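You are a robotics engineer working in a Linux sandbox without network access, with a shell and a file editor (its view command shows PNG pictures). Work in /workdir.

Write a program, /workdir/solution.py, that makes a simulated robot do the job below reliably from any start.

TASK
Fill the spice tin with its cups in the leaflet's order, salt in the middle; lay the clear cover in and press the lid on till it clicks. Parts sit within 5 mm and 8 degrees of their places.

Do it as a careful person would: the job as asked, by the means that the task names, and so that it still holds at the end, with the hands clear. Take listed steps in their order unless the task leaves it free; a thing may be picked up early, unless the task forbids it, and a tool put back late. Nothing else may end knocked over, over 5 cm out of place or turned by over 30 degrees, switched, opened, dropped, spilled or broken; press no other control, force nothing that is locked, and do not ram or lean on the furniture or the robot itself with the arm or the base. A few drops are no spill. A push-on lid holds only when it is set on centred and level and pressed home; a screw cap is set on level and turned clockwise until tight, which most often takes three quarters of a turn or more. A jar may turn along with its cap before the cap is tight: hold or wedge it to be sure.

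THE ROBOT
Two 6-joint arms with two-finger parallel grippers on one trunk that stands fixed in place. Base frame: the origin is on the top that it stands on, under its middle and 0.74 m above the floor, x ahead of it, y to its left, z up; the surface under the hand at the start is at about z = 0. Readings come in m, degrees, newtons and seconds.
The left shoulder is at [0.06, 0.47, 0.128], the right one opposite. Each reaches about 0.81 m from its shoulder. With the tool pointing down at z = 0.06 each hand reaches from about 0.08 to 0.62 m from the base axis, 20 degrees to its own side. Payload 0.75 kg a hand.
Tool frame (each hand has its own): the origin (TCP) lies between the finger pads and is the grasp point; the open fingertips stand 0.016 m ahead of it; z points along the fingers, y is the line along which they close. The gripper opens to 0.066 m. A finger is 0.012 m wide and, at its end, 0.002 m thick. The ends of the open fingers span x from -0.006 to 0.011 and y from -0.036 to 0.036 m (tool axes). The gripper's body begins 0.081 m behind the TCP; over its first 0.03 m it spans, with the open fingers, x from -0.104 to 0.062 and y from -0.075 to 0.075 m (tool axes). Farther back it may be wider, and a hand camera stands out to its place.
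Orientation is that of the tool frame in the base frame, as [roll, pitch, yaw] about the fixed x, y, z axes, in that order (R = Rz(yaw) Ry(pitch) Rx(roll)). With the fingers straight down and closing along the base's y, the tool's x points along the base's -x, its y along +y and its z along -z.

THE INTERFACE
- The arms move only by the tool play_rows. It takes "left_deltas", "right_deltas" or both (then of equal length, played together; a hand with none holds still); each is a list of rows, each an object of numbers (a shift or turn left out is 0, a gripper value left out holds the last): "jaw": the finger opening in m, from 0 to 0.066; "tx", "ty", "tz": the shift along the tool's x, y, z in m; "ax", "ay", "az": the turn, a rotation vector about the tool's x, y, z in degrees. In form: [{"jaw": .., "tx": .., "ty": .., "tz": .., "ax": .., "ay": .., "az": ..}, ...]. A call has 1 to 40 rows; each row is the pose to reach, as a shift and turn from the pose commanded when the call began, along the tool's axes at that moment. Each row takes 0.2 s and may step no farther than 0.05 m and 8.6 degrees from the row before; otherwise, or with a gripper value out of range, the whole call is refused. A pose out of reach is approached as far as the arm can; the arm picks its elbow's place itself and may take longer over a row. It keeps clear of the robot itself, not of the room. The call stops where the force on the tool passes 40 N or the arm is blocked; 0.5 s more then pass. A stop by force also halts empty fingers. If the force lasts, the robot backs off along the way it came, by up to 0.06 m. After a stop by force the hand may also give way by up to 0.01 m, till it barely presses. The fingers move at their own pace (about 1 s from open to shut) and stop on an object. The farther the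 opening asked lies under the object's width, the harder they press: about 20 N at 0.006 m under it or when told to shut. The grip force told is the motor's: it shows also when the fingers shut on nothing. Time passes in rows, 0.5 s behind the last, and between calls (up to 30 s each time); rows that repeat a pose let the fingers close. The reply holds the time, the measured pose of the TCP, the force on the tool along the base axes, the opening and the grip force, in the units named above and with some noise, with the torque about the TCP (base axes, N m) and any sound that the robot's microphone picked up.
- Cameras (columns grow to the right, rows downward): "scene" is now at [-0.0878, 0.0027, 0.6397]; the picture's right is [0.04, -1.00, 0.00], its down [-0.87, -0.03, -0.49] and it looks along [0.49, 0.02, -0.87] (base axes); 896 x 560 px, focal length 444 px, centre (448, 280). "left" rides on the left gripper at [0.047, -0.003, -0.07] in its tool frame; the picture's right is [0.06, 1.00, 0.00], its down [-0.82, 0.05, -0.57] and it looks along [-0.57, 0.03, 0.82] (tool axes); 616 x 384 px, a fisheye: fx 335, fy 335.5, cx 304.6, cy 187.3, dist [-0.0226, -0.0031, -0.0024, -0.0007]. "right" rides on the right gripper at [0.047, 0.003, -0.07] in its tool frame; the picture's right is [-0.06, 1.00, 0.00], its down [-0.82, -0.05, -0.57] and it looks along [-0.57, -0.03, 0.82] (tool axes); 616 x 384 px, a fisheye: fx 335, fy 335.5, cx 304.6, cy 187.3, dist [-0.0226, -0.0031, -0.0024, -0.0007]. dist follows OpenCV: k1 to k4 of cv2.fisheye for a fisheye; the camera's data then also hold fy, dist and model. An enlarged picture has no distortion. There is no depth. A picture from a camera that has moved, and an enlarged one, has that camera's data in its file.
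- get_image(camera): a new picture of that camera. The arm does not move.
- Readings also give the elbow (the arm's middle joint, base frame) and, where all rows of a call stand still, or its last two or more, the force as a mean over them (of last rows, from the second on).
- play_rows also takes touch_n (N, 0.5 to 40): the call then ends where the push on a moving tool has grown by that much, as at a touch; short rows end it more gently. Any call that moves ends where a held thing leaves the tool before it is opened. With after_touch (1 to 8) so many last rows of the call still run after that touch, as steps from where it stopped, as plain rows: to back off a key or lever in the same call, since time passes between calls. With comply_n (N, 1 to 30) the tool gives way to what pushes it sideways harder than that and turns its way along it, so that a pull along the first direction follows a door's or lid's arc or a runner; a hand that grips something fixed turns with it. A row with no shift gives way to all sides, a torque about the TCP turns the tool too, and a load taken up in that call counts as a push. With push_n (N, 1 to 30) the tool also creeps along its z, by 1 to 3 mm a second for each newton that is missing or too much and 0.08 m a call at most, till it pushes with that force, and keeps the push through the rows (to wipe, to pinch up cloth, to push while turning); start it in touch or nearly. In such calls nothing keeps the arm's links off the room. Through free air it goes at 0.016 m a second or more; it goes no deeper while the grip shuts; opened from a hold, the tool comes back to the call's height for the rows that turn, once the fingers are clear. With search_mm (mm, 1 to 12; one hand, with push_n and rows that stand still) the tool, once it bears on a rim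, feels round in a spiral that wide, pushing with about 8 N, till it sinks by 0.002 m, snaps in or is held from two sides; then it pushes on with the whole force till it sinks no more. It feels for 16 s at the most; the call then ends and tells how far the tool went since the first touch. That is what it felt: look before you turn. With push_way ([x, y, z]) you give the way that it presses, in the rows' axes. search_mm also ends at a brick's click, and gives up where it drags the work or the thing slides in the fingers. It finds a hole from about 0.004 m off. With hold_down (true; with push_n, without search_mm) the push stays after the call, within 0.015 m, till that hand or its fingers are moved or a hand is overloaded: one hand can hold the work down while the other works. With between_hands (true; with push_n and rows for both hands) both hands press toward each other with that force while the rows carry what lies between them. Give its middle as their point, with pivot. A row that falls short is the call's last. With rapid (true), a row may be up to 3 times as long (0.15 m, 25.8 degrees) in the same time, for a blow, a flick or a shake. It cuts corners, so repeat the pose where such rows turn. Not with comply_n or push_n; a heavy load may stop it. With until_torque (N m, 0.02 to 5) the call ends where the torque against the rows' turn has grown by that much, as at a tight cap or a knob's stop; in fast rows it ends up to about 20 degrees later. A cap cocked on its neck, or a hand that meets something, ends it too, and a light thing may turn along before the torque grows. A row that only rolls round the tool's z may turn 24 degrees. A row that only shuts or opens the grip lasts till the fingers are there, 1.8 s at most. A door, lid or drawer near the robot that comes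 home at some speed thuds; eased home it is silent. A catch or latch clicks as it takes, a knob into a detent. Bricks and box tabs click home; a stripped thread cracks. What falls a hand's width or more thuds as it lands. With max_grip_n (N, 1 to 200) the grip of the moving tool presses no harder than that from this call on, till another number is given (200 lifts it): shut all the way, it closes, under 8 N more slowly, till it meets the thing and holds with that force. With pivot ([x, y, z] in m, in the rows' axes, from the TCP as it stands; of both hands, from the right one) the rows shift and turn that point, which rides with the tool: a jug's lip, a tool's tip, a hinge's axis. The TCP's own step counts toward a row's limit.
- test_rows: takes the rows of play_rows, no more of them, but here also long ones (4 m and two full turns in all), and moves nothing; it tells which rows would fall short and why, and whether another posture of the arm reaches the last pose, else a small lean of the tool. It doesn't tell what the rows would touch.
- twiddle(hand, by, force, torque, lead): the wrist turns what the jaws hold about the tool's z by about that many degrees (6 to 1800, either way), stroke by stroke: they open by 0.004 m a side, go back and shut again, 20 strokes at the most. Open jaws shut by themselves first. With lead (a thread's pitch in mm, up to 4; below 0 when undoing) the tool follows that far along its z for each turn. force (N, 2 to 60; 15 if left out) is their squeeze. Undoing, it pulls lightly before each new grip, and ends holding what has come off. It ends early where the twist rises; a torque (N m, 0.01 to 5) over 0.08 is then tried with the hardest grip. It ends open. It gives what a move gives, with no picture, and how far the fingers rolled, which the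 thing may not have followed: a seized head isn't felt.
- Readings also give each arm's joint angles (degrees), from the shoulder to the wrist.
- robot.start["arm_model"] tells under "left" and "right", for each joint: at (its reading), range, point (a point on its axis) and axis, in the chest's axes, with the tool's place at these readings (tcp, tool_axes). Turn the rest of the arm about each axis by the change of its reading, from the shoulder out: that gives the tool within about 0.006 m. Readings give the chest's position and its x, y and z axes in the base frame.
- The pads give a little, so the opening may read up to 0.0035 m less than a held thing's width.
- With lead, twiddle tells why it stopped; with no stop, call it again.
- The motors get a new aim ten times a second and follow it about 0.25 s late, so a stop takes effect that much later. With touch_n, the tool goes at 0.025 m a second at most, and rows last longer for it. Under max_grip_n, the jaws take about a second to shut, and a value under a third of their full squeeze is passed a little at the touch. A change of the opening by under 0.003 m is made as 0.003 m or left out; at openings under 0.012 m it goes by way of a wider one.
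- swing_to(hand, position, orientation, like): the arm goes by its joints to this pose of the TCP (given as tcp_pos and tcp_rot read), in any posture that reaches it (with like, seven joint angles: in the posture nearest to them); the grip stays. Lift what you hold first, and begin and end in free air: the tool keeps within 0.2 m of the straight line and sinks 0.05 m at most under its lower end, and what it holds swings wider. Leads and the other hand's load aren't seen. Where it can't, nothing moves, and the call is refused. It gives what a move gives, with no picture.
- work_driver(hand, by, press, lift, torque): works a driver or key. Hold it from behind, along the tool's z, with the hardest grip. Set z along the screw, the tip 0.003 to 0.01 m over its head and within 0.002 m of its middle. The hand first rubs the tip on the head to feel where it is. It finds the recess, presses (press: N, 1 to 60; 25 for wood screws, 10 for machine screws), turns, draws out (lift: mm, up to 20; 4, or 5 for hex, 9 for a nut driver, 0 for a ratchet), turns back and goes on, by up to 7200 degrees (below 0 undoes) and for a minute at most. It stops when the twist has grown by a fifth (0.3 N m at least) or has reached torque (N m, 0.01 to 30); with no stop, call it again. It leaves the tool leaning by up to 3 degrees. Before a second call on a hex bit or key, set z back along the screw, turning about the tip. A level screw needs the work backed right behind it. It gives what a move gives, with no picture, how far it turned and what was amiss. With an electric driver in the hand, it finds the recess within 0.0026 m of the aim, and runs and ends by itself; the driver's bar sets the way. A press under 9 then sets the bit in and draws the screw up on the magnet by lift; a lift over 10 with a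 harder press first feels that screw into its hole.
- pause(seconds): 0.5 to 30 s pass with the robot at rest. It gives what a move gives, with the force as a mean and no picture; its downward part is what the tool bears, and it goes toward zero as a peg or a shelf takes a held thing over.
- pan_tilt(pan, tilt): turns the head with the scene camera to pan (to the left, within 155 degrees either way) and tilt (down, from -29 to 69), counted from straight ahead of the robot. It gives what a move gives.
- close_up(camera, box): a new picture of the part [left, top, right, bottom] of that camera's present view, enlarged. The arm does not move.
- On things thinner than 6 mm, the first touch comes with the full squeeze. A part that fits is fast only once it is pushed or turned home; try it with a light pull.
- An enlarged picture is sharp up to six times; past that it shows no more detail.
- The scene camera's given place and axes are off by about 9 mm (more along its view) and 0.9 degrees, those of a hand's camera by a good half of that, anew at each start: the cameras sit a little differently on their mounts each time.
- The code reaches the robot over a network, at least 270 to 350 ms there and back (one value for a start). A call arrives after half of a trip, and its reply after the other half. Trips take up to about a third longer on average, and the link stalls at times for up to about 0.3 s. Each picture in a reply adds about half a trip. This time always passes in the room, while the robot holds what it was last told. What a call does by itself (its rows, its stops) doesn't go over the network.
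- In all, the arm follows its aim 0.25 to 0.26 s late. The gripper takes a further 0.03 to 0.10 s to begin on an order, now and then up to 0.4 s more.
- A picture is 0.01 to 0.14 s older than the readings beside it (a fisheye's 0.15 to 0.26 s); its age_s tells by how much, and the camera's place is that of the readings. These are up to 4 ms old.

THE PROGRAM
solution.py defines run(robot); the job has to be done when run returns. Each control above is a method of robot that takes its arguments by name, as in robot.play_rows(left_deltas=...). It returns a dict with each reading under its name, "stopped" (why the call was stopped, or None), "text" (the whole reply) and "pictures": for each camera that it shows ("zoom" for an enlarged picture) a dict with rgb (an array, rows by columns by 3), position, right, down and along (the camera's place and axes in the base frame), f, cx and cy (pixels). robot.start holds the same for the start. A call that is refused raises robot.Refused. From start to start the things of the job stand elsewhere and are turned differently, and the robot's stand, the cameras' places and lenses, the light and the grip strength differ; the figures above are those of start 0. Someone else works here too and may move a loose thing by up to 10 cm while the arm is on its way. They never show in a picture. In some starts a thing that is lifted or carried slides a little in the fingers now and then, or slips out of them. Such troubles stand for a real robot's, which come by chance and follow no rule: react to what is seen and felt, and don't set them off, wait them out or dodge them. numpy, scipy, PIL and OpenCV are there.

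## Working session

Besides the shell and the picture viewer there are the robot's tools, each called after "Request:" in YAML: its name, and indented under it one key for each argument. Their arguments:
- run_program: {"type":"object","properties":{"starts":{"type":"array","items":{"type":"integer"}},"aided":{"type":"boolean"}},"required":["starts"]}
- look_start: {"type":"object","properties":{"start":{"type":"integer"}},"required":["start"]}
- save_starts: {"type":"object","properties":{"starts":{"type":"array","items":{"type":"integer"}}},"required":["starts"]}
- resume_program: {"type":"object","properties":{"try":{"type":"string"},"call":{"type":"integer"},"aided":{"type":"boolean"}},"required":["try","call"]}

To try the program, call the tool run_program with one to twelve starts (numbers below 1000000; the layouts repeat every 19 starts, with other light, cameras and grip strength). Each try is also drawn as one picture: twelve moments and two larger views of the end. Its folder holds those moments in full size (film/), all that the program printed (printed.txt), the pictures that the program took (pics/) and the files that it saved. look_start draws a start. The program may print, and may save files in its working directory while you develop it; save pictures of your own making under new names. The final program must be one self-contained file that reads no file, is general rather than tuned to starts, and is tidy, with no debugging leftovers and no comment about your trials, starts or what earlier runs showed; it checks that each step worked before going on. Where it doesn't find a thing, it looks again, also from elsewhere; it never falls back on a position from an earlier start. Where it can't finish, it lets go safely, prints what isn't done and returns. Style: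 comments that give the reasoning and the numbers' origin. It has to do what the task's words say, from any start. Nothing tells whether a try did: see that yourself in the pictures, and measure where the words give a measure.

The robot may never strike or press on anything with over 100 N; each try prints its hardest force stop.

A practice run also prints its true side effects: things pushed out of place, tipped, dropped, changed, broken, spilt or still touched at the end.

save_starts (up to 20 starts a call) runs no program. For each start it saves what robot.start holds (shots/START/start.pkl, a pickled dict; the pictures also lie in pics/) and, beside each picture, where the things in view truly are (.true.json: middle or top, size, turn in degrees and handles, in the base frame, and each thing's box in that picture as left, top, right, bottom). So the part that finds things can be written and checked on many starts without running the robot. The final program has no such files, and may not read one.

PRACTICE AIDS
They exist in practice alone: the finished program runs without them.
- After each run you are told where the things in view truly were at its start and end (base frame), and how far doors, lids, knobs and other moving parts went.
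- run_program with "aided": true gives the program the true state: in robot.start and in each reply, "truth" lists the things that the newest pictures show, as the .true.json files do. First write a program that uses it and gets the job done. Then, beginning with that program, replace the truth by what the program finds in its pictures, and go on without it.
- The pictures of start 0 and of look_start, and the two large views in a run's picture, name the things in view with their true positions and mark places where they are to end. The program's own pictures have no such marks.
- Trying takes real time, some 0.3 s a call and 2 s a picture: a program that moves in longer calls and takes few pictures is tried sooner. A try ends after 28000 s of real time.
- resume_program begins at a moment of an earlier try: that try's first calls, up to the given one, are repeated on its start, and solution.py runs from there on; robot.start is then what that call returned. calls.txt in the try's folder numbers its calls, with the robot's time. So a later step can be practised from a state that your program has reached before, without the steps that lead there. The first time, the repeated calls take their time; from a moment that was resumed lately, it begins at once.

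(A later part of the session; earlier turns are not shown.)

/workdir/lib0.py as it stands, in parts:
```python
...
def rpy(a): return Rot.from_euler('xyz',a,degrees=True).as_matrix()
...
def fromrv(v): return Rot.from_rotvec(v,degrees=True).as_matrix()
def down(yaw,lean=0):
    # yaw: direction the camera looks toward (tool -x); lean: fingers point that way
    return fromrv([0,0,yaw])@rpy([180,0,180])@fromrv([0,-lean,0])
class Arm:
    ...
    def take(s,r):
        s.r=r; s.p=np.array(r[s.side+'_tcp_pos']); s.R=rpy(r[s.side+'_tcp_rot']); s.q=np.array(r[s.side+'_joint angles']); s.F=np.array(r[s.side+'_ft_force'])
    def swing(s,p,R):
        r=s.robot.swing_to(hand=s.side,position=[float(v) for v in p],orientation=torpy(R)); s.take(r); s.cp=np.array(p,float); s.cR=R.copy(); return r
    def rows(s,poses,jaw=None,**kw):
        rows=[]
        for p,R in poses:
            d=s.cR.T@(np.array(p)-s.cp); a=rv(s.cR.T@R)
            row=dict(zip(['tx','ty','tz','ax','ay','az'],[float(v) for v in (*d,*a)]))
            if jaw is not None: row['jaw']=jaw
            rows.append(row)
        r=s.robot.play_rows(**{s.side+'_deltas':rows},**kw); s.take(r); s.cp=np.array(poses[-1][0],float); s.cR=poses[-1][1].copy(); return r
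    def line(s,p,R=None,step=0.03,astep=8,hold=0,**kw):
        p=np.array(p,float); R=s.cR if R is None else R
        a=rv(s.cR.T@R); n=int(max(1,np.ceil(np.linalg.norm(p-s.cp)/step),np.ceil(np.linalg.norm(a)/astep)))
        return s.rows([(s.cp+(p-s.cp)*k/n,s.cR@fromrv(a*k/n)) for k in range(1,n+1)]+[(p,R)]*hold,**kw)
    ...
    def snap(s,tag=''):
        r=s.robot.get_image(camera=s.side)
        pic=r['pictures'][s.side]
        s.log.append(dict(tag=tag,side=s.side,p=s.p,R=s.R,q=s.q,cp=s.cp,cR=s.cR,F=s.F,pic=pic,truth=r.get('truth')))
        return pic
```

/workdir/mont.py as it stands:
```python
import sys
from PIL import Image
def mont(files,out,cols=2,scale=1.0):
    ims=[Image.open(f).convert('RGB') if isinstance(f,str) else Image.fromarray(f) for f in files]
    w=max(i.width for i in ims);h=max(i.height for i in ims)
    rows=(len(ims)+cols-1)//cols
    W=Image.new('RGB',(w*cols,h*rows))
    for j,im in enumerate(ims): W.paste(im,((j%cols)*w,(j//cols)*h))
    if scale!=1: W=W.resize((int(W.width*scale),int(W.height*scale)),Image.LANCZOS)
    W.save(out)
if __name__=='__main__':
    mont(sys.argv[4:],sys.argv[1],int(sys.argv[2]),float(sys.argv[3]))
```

```bash
cd /workdir; cat > kin.py <<'EOF'
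import numpy as np
from scipy.spatial.transform import Rotation as Rot
J6=[0,1,3,4,5,6]
class Kin:
    def __init__(s,m,chest=(0,0,0.128)):
        s.at=np.array(m['at'])[J6]; s.pt=np.array(m['point'])[J6]+chest; s.ax=np.array(m['axis'])[J6]; s.ax/=np.linalg.norm(s.ax,axis=1)[:,None]
        s.tcp=np.array(m['tcp'])+chest; s.R0=Rot.from_matrix(np.array(m['tool_axes']).T).as_matrix(); s.rng=np.array(m['range'])[J6]
    def fk(s,q,jac=False):
        R=np.eye(3); t=np.zeros(3); A=[];P=[]
        for i in range(6):
            A.append(R@s.ax[i]); P.append(R@s.pt[i]+t)
            Ri=Rot.from_rotvec(s.ax[i]*np.radians(q[i]-s.at[i])).as_matrix()
            t=R@(s.pt[i]-Ri@s.pt[i])+t; R=R@Ri
        p=R@s.tcp+t; Rt=R@s.R0
        if jac:
            J=np.array([np.r_[np.cross(a,p-o),a] for a,o in zip(A,P)]).T
            return p,Rt,J
        return p,Rt
    def ik(s,p,R,q):
        q=np.array(q,float)
        for _ in range(50):
            pp,RR,J=s.fk(q,True)
            e=np.r_[p-pp,Rot.from_matrix(R@RR.T).as_rotvec()]
            if np.linalg.norm(e)<1e-7: break
            q+=np.clip(np.degrees(np.linalg.solve(J,e)),-15,15)
        return q
EOF
cat > an1.py <<'EOF'
import re,pickle,numpy as np
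from kin import *; from lib0 import *
s=pickle.load(open('shots/0/start.pkl','rb'))
K=Kin(s['arm_model']['right'])
print(K.fk(K.at),s['right_tcp_pos'],rpy(s['right_tcp_rot']))
for l in open('runs/005_start0/printed.txt'):
    m=re.search(r't ([\d.]+) cmd \[(.*?)\] err mm \[(.*?)\] deg \[(.*?)\] q \[(.*?)\] F \[(.*?)\]',l)
    if not m or float(m[1])>41: continue
    c,e,d,q,F=[np.array(m[i].split(),float) for i in range(2,7)]
    q=q[J6]; qc=K.ik(c,down(0),q); p,R,J=K.fk(q,True)
    qm=K.ik(c+e/1000,fromrv(d)@down(0),q)
    print(m[1],'qc',np.round(qc,2),'dq',np.round(qm-qc,2),'tau',np.round(J[:3].T@F,2)[:3],np.round((p-c)*1000-e,1))
EOF
python3 an1.py
```

```text
(array([ 0.2876, -0.0223,  0.2328]), array([[-1.    , -0.005 , -0.0077],
       [-0.0048,  0.9999, -0.0151],
       [ 0.0077, -0.015 , -0.9999]])) [0.2877, -0.0224, 0.2326] [[-1.     -0.0053 -0.0069]
 [-0.0052  0.9999 -0.0157]
 [ 0.007  -0.0157 -0.9999]]
2.8 qc [60.78 38.97 44.15  0.04 96.9  60.74] dq [ 0.03  0.27  0.2  -0.02 -0.02 -0.07] tau [-0.35 -0.07 -0.27] [ 0.  -0.3  0. ]
4.3 qc [60.78 38.97 44.15  0.04 96.9  60.74] dq [ 0.    0.3   0.3   0.02 -0.02 -0.09] tau [ 0.38 -1.15 -0.8 ] [0.1 0.1 0.4]
5.3 qc [60.68 39.14 43.84  0.04 97.03 60.65] dq [ 0.09  0.17  0.62  0.02 -0.21 -0.2 ] tau [-0.29 -1.09 -0.77] [-0.   0.   0.3]
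6.4 qc [60.59 39.31 43.54  0.04 97.17 60.55] dq [ 0.12  0.12  1.14  0.   -0.45 -0.18] tau [0.2  0.53 1.11] [ 0.2 -0.1 -0.8]
7.5 qc [60.5  39.48 43.23  0.04 97.3  60.46] dq [ 0.2  -0.04  1.42  0.   -0.57 -0.1 ] tau [ 0.29 -0.01  0.83] [ 0.3  0.2 -0.3]
8.6 qc [60.4  39.65 42.92  0.04 97.44 60.37] dq [ 0.21  0.27  0.91 -0.05 -0.28 -0.09] tau [-0.02  0.78  1.36] [ 0.1 -0.1 -0.2]
9.6 qc [60.5  39.48 43.23  0.04 97.3  60.46] dq [ 0.09  0.49  0.59  0.04 -0.14 -0.21] tau [-0.23 -0.21 -0.53] [-0.1 -0.4  0.2]
10.9 qc [60.59 39.31 43.54  0.04 97.17 60.55] dq [-0.01  0.64  0.39  0.04 -0.09 -0.3 ] tau [-0.05 -0.74 -0.86] [ 0.1 -0.  -0.3]
12.0 qc [60.68 39.14 43.84  0.04 97.03 60.65] dq [-0.11  0.78  0.19  0.04 -0.02 -0.4 ] tau [ 0.08 -0.58 -0.37] [-0.  -0.2 -0.6]
13.1 qc [60.78 38.97 44.15  0.04 96.9  60.74] dq [-0.21  0.95 -0.01 -0.01  0.09 -0.41] tau [-0.17 -0.58 -0.77] [-0.1  0.1 -0. ]
14.2 qc [60.87 38.8  44.44  0.04 96.77 60.83] dq [-0.27  1.16  0.13 -0.03  0.19 -0.07] tau [-0.17 -0.62 -0.98] [-0.2  0.2 -0. ]
15.2 qc [60.97 38.64 44.74  0.04 96.64 60.93] dq [-0.19  1.48  0.03 -0.03  0.19  0.01] tau [-0.22 -0.87 -1.36] [-0.5  0.3  0.4]
16.2 qc [60.78 38.97 44.15  0.04 96.9  60.74] dq [-0.02  1.07  0.66  0.02 -0.11  0.18] tau [0.01 1.   1.22] [-0.5  0.3 -0.2]
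17.4 qc [60.83 39.27 43.61  0.04 97.14 60.79] dq [-0.05  0.65  1.13  0.03 -0.39  0.16] tau [-0.09  1.03  1.41] [-0.3  0.1 -0.5]
18.4 qc [60.88 39.58 43.06  0.04 97.38 60.84] dq [-0.1   0.5   0.65 -0.   -0.12  0.1 ] tau [0.07 1.02 1.68] [-0.4  0.1  0.2]
19.4 qc [60.93 39.89 42.5   0.04 97.63 60.9 ] dq [-0.15  0.35  1.08 -0.   -0.4   0.05] tau [-0.41  0.74  1.32] [-0.3  0.2  0.3]
20.5 qc [60.99 40.2  41.93  0.04 97.88 60.95] dq [-0.22 -0.04  1.78  0.05 -0.8  -0.01] tau [0.48 0.4  1.26] [-0.3  0.1  0.3]
21.5 qc [60.93 39.89 42.5   0.04 97.63 60.9 ] dq [-0.15  0.34  1.08  0.05 -0.48  0.05] tau [ 0.39 -0.3   0.11] [-0.2  0.2 -0.2]
22.6 qc [60.88 39.58 43.06  0.04 97.38 60.84] dq [-0.1   0.65  0.55  0.05 -0.26  0.1 ] tau [-0.02 -0.04  0.28] [-0.2  0.2 -0.1]
23.6 qc [60.83 39.27 43.61  0.04 97.14 60.79] dq [-0.06  1.02 -0.03  0.09  0.08  0.15] tau [ 0.07 -1.29 -1.09] [-0.2  0.1 -0.2]
24.7 qc [60.78 38.97 44.15  0.04 96.9  60.74] dq [ 0.01  1.34  0.29  0.02 -0.02  0.21] tau [ 0.26 -0.23 -1.03] [-0.3  0.2  0.3]
25.8 qc [60.72 38.67 44.68  0.04 96.66 60.69] dq [ 0.06  1.59 -0.08  0.02  0.11  0.27] tau [ 0.38 -0.31 -0.85] [-0.3 -0.   0.1]
26.9 qc [60.67 38.38 45.2   0.04 96.44 60.63] dq [ 0.12  1.88  0.1  -0.    0.08  0.32] tau [ 0.12 -0.92 -1.6 ] [-0.2  0.2  0.1]
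27.9 qc [60.78 38.97 44.15  0.04 96.9  60.74] dq [-0.    1.32  0.48  0.06 -0.05  0.21] tau [-0.02  0.48  0.77] [-0.4 -0.2 -0.1]
29.0 qc [60.78 39.01 43.88  0.04 97.12 60.74] dq [-0.01  1.26  0.65  0.06 -0.17  0.2 ] tau [-0.34  0.75  0.85] [-0.3  0.1  0.3]
30.0 qc [60.78 39.06 43.61  0.04 97.35 60.74] dq [ 0.    1.18  0.55  0.02 -0.12  0.21] tau [0.1  0.62 0.99] [-0.3  0.2 -0.4]
31.0 qc [60.78 39.1  43.33  0.04 97.58 60.74] dq [-0.02  1.08  0.88  0.07 -0.44  0.19] tau [-0.17  0.86  0.88] [-0.4  0.  -0.1]
32.1 qc [60.78 39.15 43.06  0.04 97.81 60.74] dq [-0.02  0.98  0.74  0.07 -0.19  0.19] tau [-0.44  0.85  0.92] [-0.3  0.2 -0.2]
33.1 qc [60.78 39.1  43.33  0.04 97.58 60.74] dq [-0.02  1.08  0.33  0.07  0.12  0.18] tau [-0.    0.02 -0.14] [-0.4  0.1 -0.4]
34.2 qc [60.78 39.06 43.61  0.04 97.35 60.74] dq [-0.01  1.27 -0.19  0.03  0.31  0.2 ] tau [-0.27 -0.68 -0.88] [-0.5 -0.1 -0.3]
35.3 qc [60.78 39.01 43.88  0.04 97.12 60.74] dq [-0.02  1.24 -0.15  0.08  0.21  0.19] tau [-0.34 -0.77 -1.11] [-0.4  0.1  0.2]
36.3 qc [60.78 38.97 44.15  0.04 96.9  60.74] dq [ 0.01  1.26  0.43  0.02 -0.08  0.22] tau [ 0.29 -0.44 -1.21] [-0.2  0.1  0.1]
37.3 qc [60.78 38.93 44.41  0.04 96.67 60.74] dq [-0.03  1.39  0.86  0.05 -0.27  0.17] tau [ 0.41 -0.14 -1.05] [-0.5  0.2 -0.6]
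38.4 qc [60.78 38.89 44.67  0.04 96.45 60.74] dq [-0.04  1.34  0.84  0.09 -0.3   0.16] tau [-0.41 -0.14 -1.15] [-0.5  0.2 -0.6]
39.5 qc [60.78 38.97 44.15  0.04 96.9  60.74] dq [-0.03  1.26  1.33  0.05 -0.62  0.17] tau [-0.    1.02  0.41] [-0.6  0.2 -0.4]
40.5 qc [60.78 38.97 44.15  0.04 96.9  60.74] dq [-0.03  1.3   1.23  0.05 -0.55  0.18] tau [0.12 0.43 0.2 ] [-0.4  0.3 -0.1]
```

```bash
cd /workdir; cat lib0.py kin.py > solution.py; cat >> solution.py <<'EOF'
def run(robot):
    log=[]
    L=Arm(robot,'left',log); A=Arm(robot,'right',log)
    K=Kin(robot.start['arm_model']['right'])
    def sh(tag):
        q=A.q[J6]; qc=K.ik(A.cp,A.cR,q); qm=K.ik(A.p,A.R,q); p,R,J=K.fk(q,True)
        W=np.r_[A.r.get('right_mean force',A.F),A.r['right_moment']]
        print(f"{tag:10s}",A.r['t'],'e',np.round((A.p-A.cp)*1000,1),'dq',np.round(qm-qc,2),'tau',np.round(J.T@W,1))
    P=np.array([0.32,-0.035,0.14])
    A.swing(P,down(60)); sh('swing')
    for k in range(3): A.take(robot.pause(seconds=3)); sh('pause')
    for k in range(3): A.line(P,hold=2); sh('still')
    u=np.array([0.5,0.866,0]); v=np.array([-0.866,0.5,0]); w=np.array([0,0,1.])
    for rep in range(2):
      for n,d in [('u',u),('-u',-u),('z',w),('-z',-w),('v',v),('-v',-v)]:
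        A.rows([(P+d*0.015*k,A.cR) for k in (1,2,2,1,0,0)]); sh('from '+n)
    for k in range(2): A.take(robot.pause(seconds=3)); sh('pause')
    A.swing(P,down(60)); sh('swing')
    for k in range(8):
        A.line(A.cp-w*0.003); sh('down3')
    for k in range(8):
        A.line(A.cp+w*0.003); sh('up3')
    print(robot.test_rows(right_deltas=[{'tz':0.01},{'tx':-0.3}])['text'])
EOF
```

```text
(no output)
```

Request:
run_program:
  starts: [0]

```text
start 0: the program ran to its end; ended at 69 s after 39 calls; force stops 0; side effects: none; picture: runs/006_start0/film.png
truly, at the start (base frame, m): round spice tin middle [0.32, -0.005, 0.043], turned -90.0 degrees; salt cup middle [0.186, -0.249, 0.025], turned 154.0 degrees; turmeric cup middle [0.223, 0.32, 0.031], turned 165.0 degrees; chilli cup middle [0.477, -0.005, 0.031], turned -90.0 degrees; oregano cup middle [0.196, -0.156, 0.027], turned 119.0 degrees; coriander cup middle [0.477, 0.083, 0.031], turned -90.0 degrees; peppercorn cup middle [0.198, 0.157, 0.027], turned 71.0 degrees; cumin cup middle [0.465, -0.084, 0.031], turned -13.0 degrees; clear cover middle [0.429, 0.279, 0.021], turned -90.0 degrees; spice tin lid middle [0.413, -0.237, 0.029], turned -90.0 degrees; dark wooden board middle [0.365, -0.005, 0.006], turned -90.0 degrees; spice tin leaflet middle [0.625, -0.005, 0.133], turned -90.0 degrees; red napkin middle [0.356, 0.485, 0.021], its own corners [[0.315, 0.506, 0.001], [0.341, 0.385, 0.003], [0.331, 0.545, 0.03], [0.366, 0.573, 0.001]], 20% lying open
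truly, at the end (base frame, m): round spice tin middle [0.32, -0.005, 0.043], turned -90.0 degrees; salt cup middle [0.186, -0.249, 0.025], turned 154.0 degrees; turmeric cup middle [0.223, 0.32, 0.031], turned 165.0 degrees; chilli cup middle [0.477, -0.005, 0.031], turned -90.0 degrees; oregano cup middle [0.196, -0.156, 0.027], turned 119.0 degrees; coriander cup middle [0.477, 0.083, 0.031], turned -90.0 degrees; peppercorn cup middle [0.198, 0.157, 0.027], turned 71.0 degrees; cumin cup middle [0.465, -0.084, 0.031], turned -13.0 degrees; clear cover middle [0.429, 0.279, 0.021], turned -90.0 degrees; spice tin lid middle [0.413, -0.237, 0.029], turned -90.0 degrees; dark wooden board middle [0.365, -0.005, 0.006], turned -90.0 degrees; spice tin leaflet middle [0.625, -0.005, 0.133], turned -90.0 degrees; red napkin middle [0.356, 0.485, 0.021], its own corners [[0.315, 0.506, 0.001], [0.341, 0.385, 0.003], [0.331, 0.545, 0.03], [0.366, 0.573, 0.001]], 20% lying open
-11. ] dq [ 0.02  0.92  0.55 -0.02 -0.07  0.03] tau [ 0.1 -0.1 -0.6  0.  -0.5 -0. ]
from -v    42.7 e [-0.2 -0.7 -9.6] dq [-0.01  0.89  0.33 -0.02 -0.12 -0.41] tau [-0.3 -0.4 -0.3 -0.2 -0.  -0. ]
pause      46.6 e [-0.3 -0.7 -9.8] dq [-0.    0.97  0.24 -0.03 -0.01 -0.4 ] tau [ 0.  -0.1 -0.1 -0.   0.   0. ]
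pause      50.5 e [ -0.3  -0.7 -10. ] dq [-0.    0.97  0.27 -0.02 -0.04 -0.3 ] tau [ 0.  -0.1 -0.1  0.  -0.1 -0. ]
swing      51.5 e [ -0.3  -0.8 -10. ] dq [-0.01  0.95  0.31 -0.02 -0.06 -0.31] tau [ 0.1  0.1 -0.1  0.  -0.1 -0. ]
down3      52.6 e [-0.4 -0.9 -8.9] dq [-0.    0.91  0.16 -0.02  0.13 -0.3 ] tau [-0.1 -0.2 -0.7 -0.  -0.5  0. ]
down3      53.6 e [-0.3 -0.9 -7.7] dq [-0.01  0.83  0.07 -0.02  0.2  -0.31] tau [ 0.  -0.7 -0.9 -0.  -0.4  0. ]
down3      54.6 e [-0.4 -1.2 -7.6] dq [-0.02  0.77  0.16 -0.02  0.17 -0.32] tau [ 0.2 -0.3 -0.5  0.1 -0.2 -0. ]
down3      55.7 e [-0.1 -0.8 -6.7] dq [-0.03  0.79 -0.06 -0.02  0.27 -0.33] tau [ 0.1 -0.3 -0.4  0.1 -0.1  0. ]
down3      56.7 e [-0.1 -0.6 -6. ] dq [-0.02  0.74 -0.11 -0.02  0.27 -0.32] tau [-0.5 -0.3 -0.4 -0.2 -0.2 -0. ]
down3      57.8 e [ 0.  -0.4 -5.4] dq [-0.02  0.71 -0.16 -0.02  0.26 -0.31] tau [ 0.2 -0.4 -0.7  0.1 -0.4 -0. ]
down3      58.8 e [ 0.  -0.3 -4.6] dq [-0.01  0.63 -0.19 -0.01  0.26 -0.31] tau [-0.3 -0.5 -0.5 -0.1 -0.2 -0. ]
down3      59.9 e [ 0.1 -0.4 -4.3] dq [-0.03  0.54 -0.09 -0.01  0.15 -0.33] tau [-0.3 -1.1 -0.7 -0.1  0.   0. ]
up3        61.0 e [-0.2 -0.9 -7.5] dq [-0.03  0.65  0.34 -0.02 -0.19 -0.32] tau [-0.4  0.5  0.8 -0.1  0.4  0.1]
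up3        62.0 e [ -1.   -2.  -10.2] dq [-0.01  0.73  0.73 -0.02 -0.26 -0.31] tau [-0.1 -0.2  0.4 -0.1  0.4 -0. ]
up3        63.0 e [ -1.1  -2.6 -11.7] dq [-0.03  0.86  0.79 -0.03 -0.16 -0.33] tau [ 0.6  0.7  1.1  0.2  0.6 -0. ]
up3        64.2 e [ -1.1  -2.2 -11. ] dq [-0.01  0.82  0.72 -0.03 -0.15 -0.31] tau [ 0.2  0.3  0.7  0.1  0.4 -0. ]
up3        65.3 e [ -1.5  -2.7 -13.5] dq [ 0.    0.88  1.11 -0.03 -0.39 -0.3 ] tau [-0.3  0.4  0.9 -0.1  0.5 -0. ]
up3        66.3 e [ -0.9  -2.  -11.8] dq [-0.02  0.95  0.66 -0.03 -0.11 -0.31] tau [-0.1  0.5  1.2 -0.1  0.8 -0. ]
up3        67.4 e [ -0.9  -2.  -12.9] dq [-0.02  0.95  0.86 -0.03 -0.32 -0.31] tau [ 0.1  0.8  1.2  0.   0.7 -0. ]
up3        68.4 e [ -1.1  -2.6 -14.5] dq [-0.03  0.98  1.13 -0.04 -0.41 -0.33] tau [-0.3  0.3  0.7 -0.1  0.4  0. ]
right hand would fall short: row 2 (row 2: the arm is stretched; short by 0.238 m and 0.0 degrees; no clear posture reaches the last pose from here)
```

```bash
cd /workdir; cat $(ls -d runs/* | tail -1)/printed.txt | cut -c1-250
```

```text
swing      1.7 e [ -1.6   0.5 -18.7] dq [ 0.23  2.32 -0.35 -0.11  0.53  0.53] tau [-0.2  0.1 -1.3 -0.1 -1.1  0. ]
pause      5.6 e [ -1.7   0.1 -18.2] dq [ 0.22  2.13 -0.12 -0.11  0.39  0.52] tau [-0.  -0.2 -1.2  0.  -1.   0. ]
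pause      9.4 e [ -1.6  -0.4 -17.5] dq [ 0.18  1.94  0.07 -0.11  0.29  0.48] tau [ 0.1 -0.  -1.   0.1 -0.8  0. ]
pause      13.3 e [ -1.7  -0.3 -16.9] dq [ 0.19  1.94 -0.04 -0.11  0.4   0.6 ] tau [ 0.   0.  -0.7  0.  -0.7 -0. ]
still      14.8 e [ -1.7  -0.4 -16.6] dq [ 0.19  1.83  0.09 -0.11  0.28  0.59] tau [-0.   0.1 -0.6  0.  -0.6  0.1]
still      16.2 e [ -1.7  -0.4 -16.4] dq [ 0.19  1.82  0.06 -0.11  0.31  0.59] tau [-0.1 -0.  -0.7 -0.  -0.6  0. ]
still      17.8 e [ -1.2  -0.7 -15.9] dq [ 0.12  1.81 -0.02 -0.11  0.4   0.52] tau [-0.   0.  -0.6 -0.  -0.6  0. ]
from u     20.0 e [ -1.9  -1.4 -18.3] dq [ 0.12  1.71  0.62 -0.03 -0.03  0.02] tau [ 0.3 -0.4 -1.3  0.1 -0.9 -0. ]
from -u    22.0 e [-1.9 -3.3 -6.2] dq [ 0.04 -0.08  1.33 -0.12 -0.35 -0.15] tau [-0.   0.6  1.1 -0.   0.6  0. ]
from z     24.1 e [-1.1 -2.2 -6.6] dq [-0.01  0.34  0.7  -0.02 -0.03 -0.21] tau [-0.2 -0.7 -0.6 -0.1 -0.1  0. ]
from -z    26.1 e [ -1.6  -3.1 -10.3] dq [-0.01  0.4   1.3  -0.02 -0.4  -0.21] tau [ 0.7  0.4  0.8  0.3  0.5 -0. ]
from v     28.1 e [ 0.1 -1.5 -7.2] dq [-0.09  0.56  0.44 -0.01 -0.1   0.01] tau [ 0.2 -0.4 -0.2  0.1  0.1  0. ]
from -v    30.2 e [ 0.6 -0.7 -9.3] dq [-0.09  1.07 -0.04 -0.03  0.16 -0.39] tau [-0.2 -0.8 -0.8 -0.1 -0.3 -0. ]
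from u     32.3 e [  0.7  -0.3 -16.9] dq [-0.07  2.24 -0.56 -0.05  0.62 -0.27] tau [-0.1 -0.1 -1.3 -0.1 -1.1  0. ]
from -u    34.4 e [-0.9 -2.9 -6.2] dq [-0.07  0.13  0.98 -0.02 -0.2  -0.27] tau [-0.5  0.6  1.2 -0.2  0.7 -0. ]
from z     36.5 e [ 0.1 -1.  -6. ] dq [-0.06  0.56  0.2  -0.02  0.04 -0.26] tau [-0.3 -0.6 -0.4 -0.2  0.  -0. ]
from -z    38.6 e [ -0.5  -2.4 -13.2] dq [-0.08  0.9   1.01 -0.03 -0.41 -0.28] tau [ 0.   0.2  0.6 -0.   0.3  0. ]
from v     40.6 e [ -1.   -1.4 -11. ] dq [ 0.02  0.92  0.55 -0.02 -0.07  0.03] tau [ 0.1 -0.1 -0.6  0.  -0.5 -0. ]
from -v    42.7 e [-0.2 -0.7 -9.6] dq [-0.01  0.89  0.33 -0.02 -0.12 -0.41] tau [-0.3 -0.4 -0.3 -0.2 -0.  -0. ]
pause      46.6 e [-0.3 -0.7 -9.8] dq [-0.    0.97  0.24 -0.03 -0.01 -0.4 ] tau [ 0.  -0.1 -0.1 -0.   0.   0. ]
pause      50.5 e [ -0.3  -0.7 -10. ] dq [-0.    0.97  0.27 -0.02 -0.04 -0.3 ] tau [ 0.  -0.1 -0.1  0.  -0.1 -0. ]
swing      51.5 e [ -0.3  -0.8 -10. ] dq [-0.01  0.95  0.31 -0.02 -0.06 -0.31] tau [ 0.1  0.1 -0.1  0.  -0.1 -0. ]
down3      52.6 e [-0.4 -0.9 -8.9] dq [-0.    0.91  0.16 -0.02  0.13 -0.3 ] tau [-0.1 -0.2 -0.7 -0.  -0.5  0. ]
down3      53.6 e [-0.3 -0.9 -7.7] dq [-0.01  0.83  0.07 -0.02  0.2  -0.31] tau [ 0.  -0.7 -0.9 -0.  -0.4  0. ]
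down3      54.6 e [-0.4 -1.2 -7.6] dq [-0.02  0.77  0.16 -0.02  0.17 -0.32] tau [ 0.2 -0.3 -0.5  0.1 -0.2 -0. ]
down3      55.7 e [-0.1 -0.8 -6.7] dq [-0.03  0.79 -0.06 -0.02  0.27 -0.33] tau [ 0.1 -0.3 -0.4  0.1 -0.1  0. ]
down3      56.7 e [-0.1 -0.6 -6. ] dq [-0.02  0.74 -0.11 -0.02  0.27 -0.32] tau [-0.5 -0.3 -0.4 -0.2 -0.2 -0. ]
down3      57.8 e [ 0.  -0.4 -5.4] dq [-0.02  0.71 -0.16 -0.02  0.26 -0.31] tau [ 0.2 -0.4 -0.7  0.1 -0.4 -0. ]
down3      58.8 e [ 0.  -0.3 -4.6] dq [-0.01  0.63 -0.19 -0.01  0.26 -0.31] tau [-0.3 -0.5 -0.5 -0.1 -0.2 -0. ]
down3      59.9 e [ 0.1 -0.4 -4.3] dq [-0.03  0.54 -0.09 -0.01  0.15 -0.33] tau [-0.3 -1.1 -0.7 -0.1  0.   0. ]
up3        61.0 e [-0.2 -0.9 -7.5] dq [-0.03  0.65  0.34 -0.02 -0.19 -0.32] tau [-0.4  0.5  0.8 -0.1  0.4  0.1]
up3        62.0 e [ -1.   -2.  -10.2] dq [-0.01  0.73  0.73 -0.02 -0.26 -0.31] tau [-0.1 -0.2  0.4 -0.1  0.4 -0. ]
up3        63.0 e [ -1.1  -2.6 -11.7] dq [-0.03  0.86  0.79 -0.03 -0.16 -0.33] tau [ 0.6  0.7  1.1  0.2  0.6 -0. ]
up3        64.2 e [ -1.1  -2.2 -11. ] dq [-0.01  0.82  0.72 -0.03 -0.15 -0.31] tau [ 0.2  0.3  0.7  0.1  0.4 -0. ]
up3        65.3 e [ -1.5  -2.7 -13.5] dq [ 0.    0.88  1.11 -0.03 -0.39 -0.3 ] tau [-0.3  0.4  0.9 -0.1  0.5 -0. ]
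up3        66.3 e [ -0.9  -2.  -11.8] dq [-0.02  0.95  0.66 -0.03 -0.11 -0.31] tau [-0.1  0.5  1.2 -0.1  0.8 -0. ]
up3        67.4 e [ -0.9  -2.  -12.9] dq [-0.02  0.95  0.86 -0.03 -0.32 -0.31] tau [ 0.1  0.8  1.2  0.   0.7 -0. ]
up3        68.4 e [ -1.1  -2.6 -14.5] dq [-0.03  0.98  1.13 -0.04 -0.41 -0.33] tau [-0.3  0.3  0.7 -0.1  0.4  0. ]
right hand would fall short: row 2 (row 2: the arm is stretched; short by 0.238 m and 0.0 degrees; no clear posture reaches the last pose from here)
```

```bash
cd /workdir; P=runs/005_start0/pics; python3 mont.py pics/a.png 3 1 $P/045_right.png $P/050_right.png $P/052_right.png $P/057_right.png $P/072_left.png $P/085_left.png
```

```text
(no output)
```

View /workdir/pics/a.png

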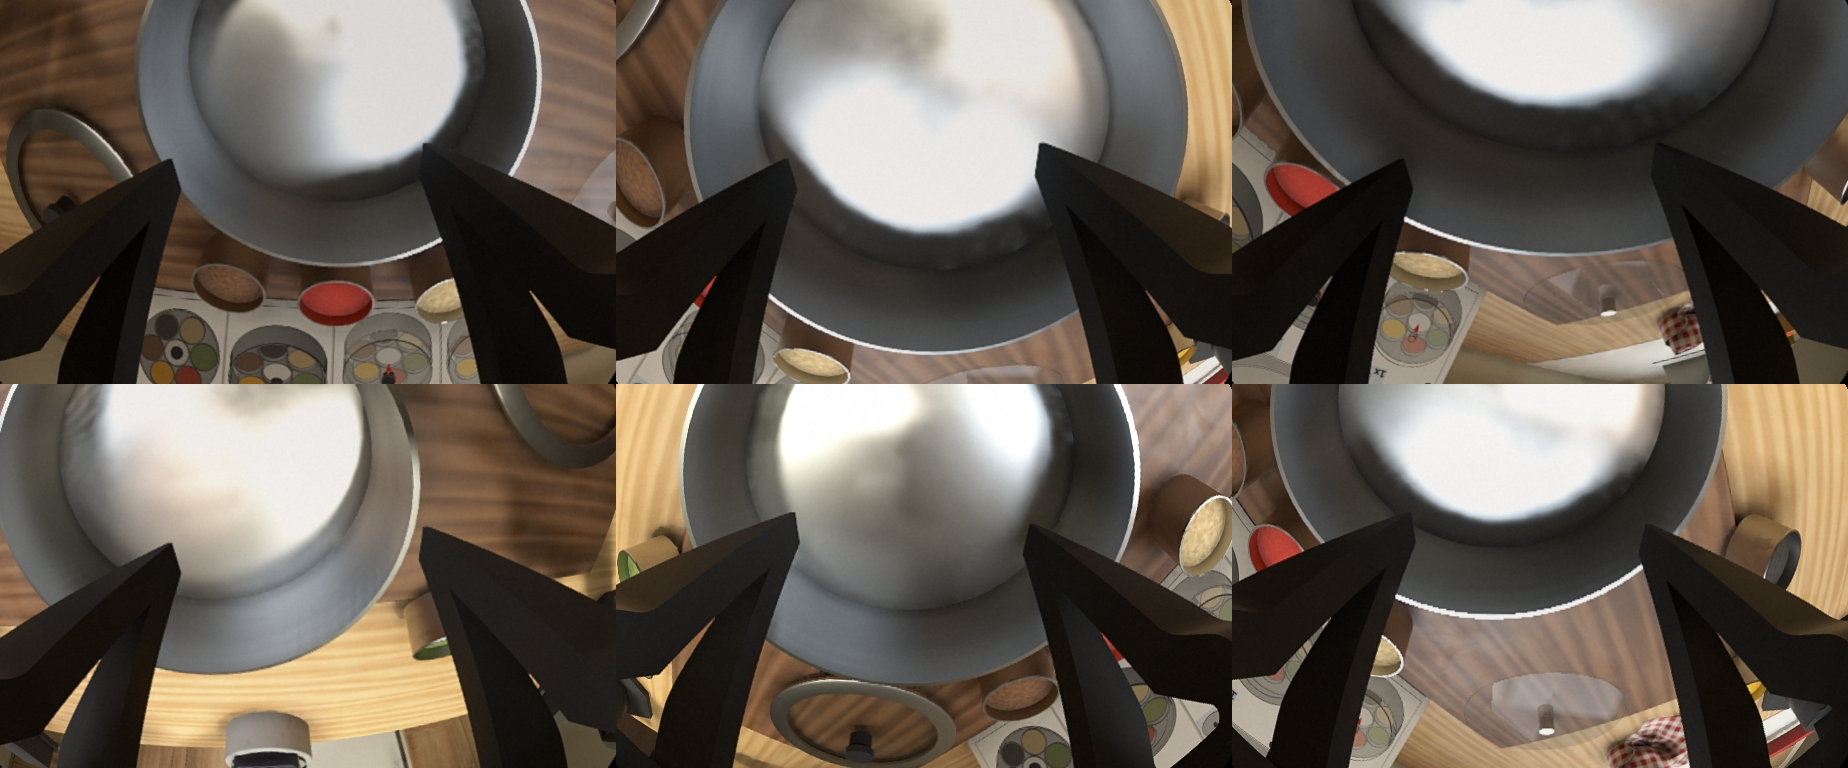

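```bash
cd /workdir; cat > vis0.py <<'EOF'
import numpy as np, cv2, json
from PIL import Image
from scipy.ndimage import map_coordinates, gaussian_filter1d
from scipy.optimize import least_squares
from scipy.spatial.transform import Rotation as Rot
def loadpic(f):
    p=json.load(open(f.replace('.png','.json'))); p={k:(np.array(v) if isinstance(v,list) else v) for k,v in p.items()}
    p['rgb']=np.array(Image.open(f).convert('RGB')); return p
class Cam:
    def __init__(s,p):
        s.p=np.array(p['position'],float); s.R=Rot.from_matrix(np.array([p['right'],p['down'],p['along']]).T).as_matrix()
        s.f=np.array([p['f'],p.get('fy',p['f'])]); s.c=np.array([p['cx'],p['cy']])-0.5; s.k=p.get('dist') if p.get('model')=='fisheye' else None
        s.rgb=p['rgb']; s.im=cv2.GaussianBlur(p['rgb'].astype(np.float32),(0,0),0.6)
    def proj(s,X):
        Y=(np.asarray(X)-s.p)@s.R
        if s.k is None: return Y[...,:2]/Y[...,2:]*s.f+s.c
        r=np.linalg.norm(Y[...,:2],axis=-1)+1e-12; t=np.arctan2(r,Y[...,2]); k=s.k
        td=t*(1+k[0]*t**2+k[1]*t**4+k[2]*t**6+k[3]*t**8)
        return Y[...,:2]*(td/r)[...,None]*s.f+s.c
    def samp(s,U):
        U=U.astype(np.float32)
        return cv2.remap(s.im,U[...,0],U[...,1],cv2.INTER_LINEAR,borderMode=cv2.BORDER_CONSTANT,borderValue=(np.nan,)*3)
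def circ(c,n,r,a):
    n=n/np.linalg.norm(n); u=np.cross([0,1,0],n); u/=np.linalg.norm(u); v=np.cross(n,u)
    return c+np.asarray(r)[...,None]*(np.cos(a)[...,None]*u+np.sin(a)[...,None]*v)
def unwrap(cam,c,n,r0,r1,nr=80,na=720):
    a,r=np.meshgrid(np.linspace(0,2*np.pi,na,endpoint=False),np.linspace(r0,r1,nr))
    return np.nan_to_num(cam.samp(cam.proj(circ(c,n,r,a)))).astype(np.uint8)
def fit(cam,c,r,w,spans,n=np.array([0,0,1.]),free=5,na=180,band=True):
    c=np.array(c,float); a=np.linspace(0,2*np.pi,na,endpoint=False)
    for span in spans:
        st=w/6; rr=r+np.arange(-span,span,st)
        A,Rr=np.meshgrid(a,rr,indexing='ij'); U=cam.proj(circ(c,n,Rr,A)); P=cam.samp(U).mean(-1)
        P=gaussian_filter1d(P,1.2,axis=1); k=6
        S=P[:,k:-k]-np.maximum(P[:,:-2*k],P[:,2*k:]); S=np.nan_to_num(S)
        G=np.nan_to_num(np.gradient(P,axis=1)); E=np.minimum(G[:,k-3:-k-3],-G[:,k+3:-k+3])
        j=E.argmax(1); ok=E.max(1)>0.8
        Q=U[np.arange(na),j+k][ok]; aa=a[ok]
        def res(x):
            cc=c+x[:3]; nn=n+np.r_[x[3:5],0] if free==5 else n
            p=cam.proj(circ(cc,nn,np.full(len(aa),r),aa)); t=cam.proj(circ(cc,nn,np.full(len(aa),r),aa+1e-3))-p; t/=np.linalg.norm(t,axis=1)[:,None]
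            return np.r_[(Q-p)[:,0]*t[:,1]-(Q-p)[:,1]*t[:,0],x[:3]*20,x[3:]*3]
        o=least_squares(res,np.zeros(5),loss='cauchy',f_scale=max(0.5,span/w/3),x_scale=[1e-3]*3+[1e-2]*2)
        c=c+o.x[:3]; n=n+np.r_[o.x[3:5],0]; n/=np.linalg.norm(n)
    e=o.fun[:-5]
    return c,n,(np.abs(e)<1).sum(),np.std(e[np.abs(e)<1])
EOF
cat > an2.py <<'EOF'
from vis0 import *
np.set_printoptions(precision=4,suppress=True)
P='runs/003_start0/pics/'
out=[]
for f,c,r,w,sp in [('011',[0.32,-0.005,0.074],0.090,0.002,[0.02,0.012,0.006,0.003,0.003]),('015',[0.477,-0.005,0.05],0.0277,0.0012,[0.02,0.012,0.008,0.005,0.003,0.002])]:
    cam=Cam(loadpic(P+f+'_zoom.png'))
    cc,n,k,s=fit(cam,c,r,w,sp); print(cc,cc-c,n,k,s)
    im=unwrap(cam,cc,n,r-0.005,r+0.005,101,900); im[::10,:8]=(255,0,0); out.append(im)
    G=np.abs(np.gradient(im.astype(float).mean(-1),axis=0))
    for a0 in range(0,900,225):
        g=G[:,np.arange(a0-30,a0+30)%900].mean(1); pk=[(round((r-0.005)*1000+i*0.1,1),round(g[i],1)) for i in range(1,100) if g[i]>g[i-1] and g[i]>=g[i+1] and g[i]>2]
        print(a0*0.4,[(float(a),float(b)) for a,b in pk])
Image.fromarray(np.vstack(out)).resize((1350,404)).save('pics/a.png')
EOF
python3 an2.py
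```

```text
[ 0.3358 -0.007   0.0698] [ 0.0158 -0.002  -0.0042] [-0.0132 -0.0028  0.9999] 116 0.20366696875793427
0.0 [(87.9, 2.5), (88.1, 3.6), (88.9, 8.7), (89.1, 9.1), (89.9, 6.4), (90.1, 6.3), (90.9, 8.3), (91.1, 9.7), (91.6, 11.4), (92.9, 2.6), (93.1, 2.4), (93.9, 2.3), (94.1, 2.2)]
90.0 [(88.4, 21.4), (91.4, 15.0)]
180.0 [(91.8, 14.8), (93.2, 9.8)]
270.0 [(91.7, 6.5)]
[ 0.4923 -0.009   0.0509] [ 0.0153 -0.004   0.0009] [-0.0077 -0.0005  1.    ] 119 0.2095729398841412
0.0 [(26.9, 10.7), (27.6, 4.1), (27.8, 3.9), (28.6, 3.4), (28.8, 2.9), (29.6, 2.6), (29.8, 2.7), (30.6, 2.6), (30.8, 2.6), (31.6, 2.9), (31.8, 2.9), (32.3, 31.5)]
90.0 [(26.8, 23.6), (28.4, 12.0)]
180.0 [(27.1, 9.2), (28.7, 18.9)]
270.0 [(26.9, 11.6), (28.5, 8.3)]
```

View /workdir/pics/a.png

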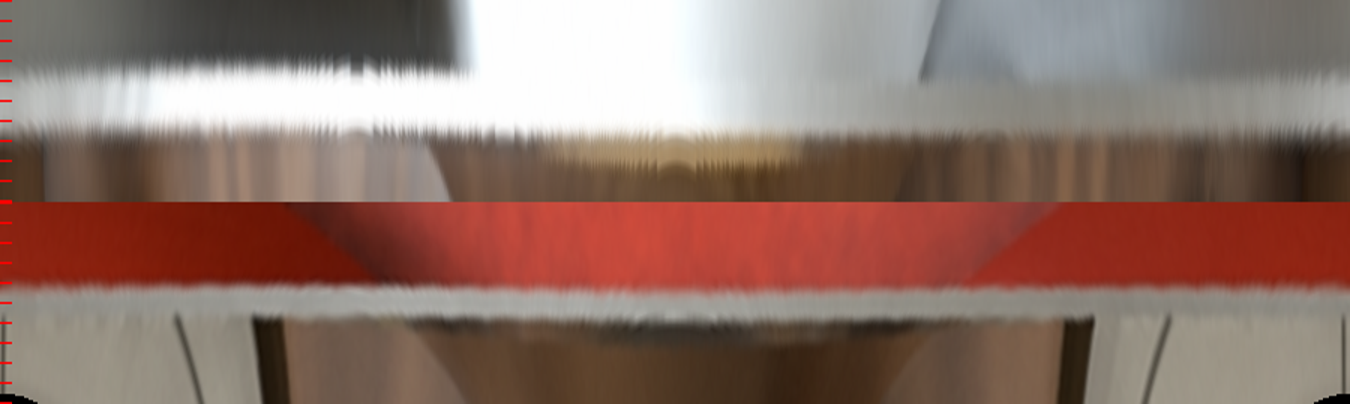

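```bash
cd /workdir; cat > vis1.py <<'EOF'
import numpy as np, cv2, json
from PIL import Image
from scipy.ndimage import gaussian_filter1d, maximum_filter1d
from scipy.spatial.transform import Rotation as Rot
UP=np.array([0,0,1.])
def unit(v): return v/np.linalg.norm(v,axis=-1,keepdims=True)
def turn(v): return Rot.from_rotvec(v,degrees=True).as_matrix()
def loadpic(f):
    p=json.load(open(f.replace('.png','.json'))); p={k:(np.array(v) if isinstance(v,list) else v) for k,v in p.items()}
    p['rgb']=np.array(Image.open(f).convert('RGB')); return p
class View:
    def __init__(s,p):
        s.p=np.array(p['position'],float); s.R=Rot.from_matrix(np.array([p['right'],p['down'],p['along']]).T).as_matrix()
        s.f=np.array([p['f'],p.get('fy',p['f'])]); s.c=np.array([p['cx'],p['cy']])-0.5; s.k=p.get('dist') if p.get('model')=='fisheye' else None
        s.rgb=p['rgb']; s.im=cv2.GaussianBlur(p['rgb'].astype(np.float32),(0,0),0.7)
    def proj(s,X):
        Y=(np.asarray(X)-s.p)@s.R
        if s.k is None: return Y[...,:2]/Y[...,2:]*s.f+s.c
        r=np.linalg.norm(Y[...,:2],axis=-1)+1e-12; t=np.arctan2(r,Y[...,2]); k=s.k
        td=t*(1+k[0]*t**2+k[1]*t**4+k[2]*t**6+k[3]*t**8)
        return Y[...,:2]*(td/r)[...,None]*s.f+s.c
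    def samp(s,U):
        U=U.astype(np.float32)
        return cv2.remap(s.im,U[...,0],U[...,1],cv2.INTER_LINEAR,borderMode=cv2.BORDER_CONSTANT,borderValue=(np.nan,)*3)
def ring(c,n,r,a):
    u=unit(np.cross([0,1.,0],n)); v=np.cross(n,u)
    return c+r*(np.cos(a)[:,None]*u+np.sin(a)[:,None]*v)
STEP=0.5
def edges(view,P,nu,span):
    s=np.arange(-span,span+1e-6,STEP); tau=nu[:,::-1]*[1,-1]
    U=P[:,None]+s[None,:,None]*nu[:,None]
    A=[view.samp(U+k*tau[:,None]) for k in (-1.2,0,1.2)]
    I=sum(A)/3; scale=np.sqrt(I.mean(-1)+20)/10
    G=np.nan_to_num(np.gradient(I,STEP,axis=1)/scale[...,None]); M=np.linalg.norm(G,axis=-1)/1.73
    T=np.nan_to_num(np.linalg.norm(A[2]-A[0],axis=-1)/2.4/scale/1.73)
    pk=np.zeros(M.shape,bool); pk[:,1:-1]=(M[:,1:-1]>M[:,:-2])&(M[:,1:-1]>=M[:,2:])&(M[:,:-2]>0)&(M[:,2:]>0)
    pk&=(M>1.2)&(T<0.5*M+0.5)
    i,j=np.nonzero(pk); a,b,c=M[i,j-1],M[i,j],M[i,j+1]
    return i,s[j]+STEP*0.5*(a-c)/(a-2*b+c),b/(b+3),G[i,j].sum(-1)>0
def fit_rings(view,model,sigma,spans,N=120,rng=np.random.default_rng(0),dbg=None):
    """model(x)-> list of (c,n,r_in,r_out)"""
    sigma=np.array(sigma,float); d=len(sigma); x=np.zeros(d); a=np.linspace(0,2*np.pi,N,endpoint=False)
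    def pts(x,w,da=0): return np.vstack([view.proj(ring(c,n,r0+w*(r1-r0),a+da)) for c,n,r0,r1 in model(x*sigma)])
    for span in spans:
        P=pts(x,.5); t=unit(pts(x,.5,1e-3)-P); nu=t[:,::-1]*[1,-1]
        h=((pts(x,1)-pts(x,0))*nu).sum(1)/2; nu=nu*np.sign(h)[:,None]; h=np.abs(h)
        J=np.stack([((pts(x+1e-3*e,.5)-P)*nu).sum(1)*1e3 for e in np.eye(d)],1)
        i,s,w,rise=edges(view,P,nu,np.ceil(span+h.max()+2))
        # each edge votes for the band's middle as inner and as outer edge
        I=np.r_[i,i]; S=np.r_[s+h[i],s-h[i]]; W=np.r_[w*np.where(rise,1,.5),w*np.where(rise,.5,1)]
        k=np.abs(S)<=span; I,S,W=I[k],S[k],W[k]
        if len(I)<10: return x*sigma,0,None
        tol=max(0.6,span/14)
        best=[np.zeros(d)]
        if span>3:
            nb=int(2*span/STEP)+3; tab=np.zeros((len(P),nb)); col=np.rint((S+span)/STEP).astype(int)+1
            np.add.at(tab,(I,col),W); tab=gaussian_filter1d(tab,tol/STEP,axis=1,mode='constant')*tol/STEP*2.5; tab=np.minimum(tab,1.6)
            pr=tab[I,col]**2*W; K=rng.choice(len(I),(1500,d),p=pr/pr.sum())
            JJ=J[I[K]]/tol; H=JJ.transpose(0,2,1)@JJ+np.eye(d)
            X=np.linalg.solve(H,(JJ.transpose(0,2,1)@(S[K]/tol)[...,None])-x[:,None])[...,0]
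            C=np.clip(np.rint((X@J.T+span)/STEP).astype(int)+1,0,nb-1)
            sc=tab[np.arange(len(P)),C].sum(1)-((X+x)**2).sum(1)*0.5
            best+=list(X[np.argsort(-sc)[:12]])
        out=[]
        for dx in best:
            for tt in [2*tol,1.5*tol,tol,tol,tol,tol]:
                g=W*np.exp(-0.5*((S-J[I]@dx)/tt)**2); JW=J[I].T*g/tt**2
                H=JW@J[I]+np.eye(d); dx=np.linalg.solve(H,JW@S-x)
            g=W*np.exp(-0.5*((S-J[I]@dx)/tol)**2); per=np.minimum(np.bincount(I,g,len(P)),1.6)
            out.append((per.sum()-0.5*((x+dx)**2).sum(),dx,per,H))
        _,dx,per,H=max(out,key=lambda o:o[0]); x=x+dx
    return x*sigma,per.reshape(-1,N),np.linalg.inv(H)*np.outer(sigma,sigma)
def draw(view,rings,img=None,col=(0,255,0)):
    img=view.rgb.copy() if img is None else img
    for c,n,r0,r1 in rings:
        for r in (r0,r1):
            for u in view.proj(ring(c,n,r,np.linspace(0,6.283,60))):
                if 0<=u[0]<img.shape[1]-1 and 0<=u[1]<img.shape[0]-1: img[int(round(u[1])),int(round(u[0]))]=col
    return img
EOF
cat > an3.py <<'EOF'
from vis1 import *; import pickle,sys,time
from mont import mont
np.set_printoptions(precision=1,suppress=True,linewidth=200)
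log=pickle.load(open(sys.argv[1]+'/log.pkl','rb'))
ims=[]
for e in log:
    v=View(e['pic']); c0=np.array([0.32,-0.005,0.074])
    def model(x):
        R=turn(x[3:6]); return [(e['p']+R.T@(c0-e['p']-x[:3]),R.T@UP,0.0889,0.0915)]
    t=time.time()
    x,per,C=fit_rings(v,model,[.008]*3+[4,4,.01],[50,20,8,3,2])
    print(e['side'],e['q'],'d',x[:3]*1000,'rot',x[3:5],'q %.2f'%per.mean(),'sd',np.sqrt(np.diag(C))[:5]*[1e3,1e3,1e3,1,1],'%.2f'%(time.time()-t))
    ims.append(draw(v,model(x)))
mont(ims,'pics/a.png',4,0.7)
EOF
python3 an3.py runs/005_start0
```

```text
right [60.8 40.2  0.  45.5  0.1 96.2 60.9] d [  2.8  -9.8 -12.1] rot [-2.3  1.8] q 0.66 sd [1.  0.6 0.1 0.3 0.4] 0.05
right [60.8 40.5  0.  53.1  0.  88.8 31.1] d [  2.  -11.  -12.7] rot [-2.3  2.1] q 0.63 sd [0.5 0.3 0.1 0.2 0.3] 0.05
right [60.8 40.4  0.  53.2  0.  88.8  0.9] d [  2.1 -12.2 -12.4] rot [-2.5  2.2] q 0.67 sd [0.3 0.4 0.1 0.2 0.2] 0.05
right [59.8 33.7  0.  66.9  0.  61.9 -0.4] d [  4.3  -9.1 -15.9] rot [-2.5  1.6] q 0.51 sd [2.1 0.8 0.6 0.3 0.7] 0.04
right [ 59.   33.2   0.   61.9   0.2  87.2 -60.5] d [  2.8 -14.1 -12.1] rot [-2.8  2.4] q 0.68 sd [0.1 0.1 0.2 0.1 0.1] 0.05
right [  59.1   33.1    0.    61.6    0.    87.4 -120.6] d [ 2.7 -8.3 -1.7] rot [-4. -3.] q 0.37 sd [0.9 0.8 0.5 0.5 0.3] 0.04
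right [  59.1   33.     0.    61.4   -0.1   87.7 -174.8] d [  5.2  -7.2 -10.9] rot [-5.2  0.8] q 0.42 sd [0.8 1.6 0.6 0.6 0.4] 0.04
right [  59.2   33.     0.    61.3   -0.2   87.6 -115.8] d [  5.4 -13.6 -11.6] rot [-3.2  2. ] q 0.61 sd [0.4 0.2 0.2 0.2 0.2] 0.05
right [ 59.2  32.9   0.   61.4  -0.2  87.7 -75.6] d [  3.5 -14.1 -11.6] rot [-3.   2.3] q 0.67 sd [0.2 0.2 0.2 0.1 0.1] 0.05
left [59.8 34.1  0.  54.1  0.2 93.1 59.4] d [-0.3  3.1 -3.8] rot [0.8 0.1] q 0.64 sd [0.9 0.8 0.3 0.4 0.3] 0.05
left [61.  41.5  0.  48.8  0.2 91.1  1.4] d [ 1.6  2.7 -4.9] rot [ 0.4 -0.6] q 0.61 sd [0.5 0.5 0.1 0.2 0.2] 0.05
left [60.3 36.1  0.  62.9 -0.1 63.6  0.1] d [ 2.   0.8 -5. ] rot [ 0.8 -0.9] q 0.41 sd [2.8 1.4 0.8 0.5 1. ] 0.04
left [ 59.4  35.5   0.   57.7   0.   89.3 -60.2] d [ 2.8  0.7 -4.8] rot [ 0.2 -0.4] q 0.71 sd [0.2 0.2 0.2 0.1 0.1] 0.04
left [  59.5   35.4    0.    58.    -0.1   88.8 -120.1] d [ 1.5 -1.7 -4.6] rot [ 0.2 -0. ] q 0.49 sd [0.6 0.4 0.2 0.2 0.3] 0.05
left [59.6 35.2  0.  57.9  0.1 88.9 59.4] d [-1.   2.8 -4.7] rot [ 0.9 -0.3] q 0.61 sd [0.7 0.5 0.3 0.3 0.3] 0.05
left [ 59.6  35.1   0.   57.8   0.1  89.2 119.5] d [-1.3 -1.1 -3.5] rot [1.7 0.7] q 0.57 sd [1.1 1.9 0.5 0.8 0.5] 0.05
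```

```bash
cd /workdir; cat lib0.py kin.py > solution.py; cat >> solution.py <<'EOF'
def run(robot):
    log=[]
    T={t['name']:t for t in robot.start['truth']}
    L=Arm(robot,'left',log); A=Arm(robot,'right',log)
    L.swing([0.3,0.45,0.3],down(0))
    for arm,sy in ((A,-0.47),(L,0.47)):
        for name,t in T.items():
            if not(name.endswith('cup') or name=='round spice tin'): continue
            c=np.array(t['centre']); d=c[:2]-[0.06,sy]; r=np.linalg.norm(d); az=np.degrees(np.arctan2(d[1],d[0]))
            if r>0.64 or (name.endswith('cup') and t['tilt']>0): continue
            z=0.15 if name.endswith('cup') else 0.21
            opts=[(0,0,z),(80,0,z),(-80,0,z),(150,0,z),(-150,0,z),(0,20,z),(0,-20,z),(0,0,z-0.03)] if r<0.56 else [(0,25,z),(0,35,z)]
            for yaw,lean,zz in opts:
                if c[0]>0.42 and r<0.56 and (abs(yaw)>10 or lean<=0): continue
                R=down(az+yaw,lean); p=np.r_[c[:2],t['foot_top_z'][1]]; p=p-R[:,2]*(zz-p[2])/-R[2,2]
                try: arm.swing(p,R)
                except robot.Refused as e: print('refused',name,yaw,lean,e); continue
                arm.line(arm.cp); arm.snap(name)
            arm.line(arm.cp+[0,0,0.03])
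        arm.swing([0.3,sy,0.3],down(0))
    pickle.dump(dict(log=log,T=T,model=robot.start['arm_model']),open('log.pkl','wb'))
EOF
```

```text
(no output)
```

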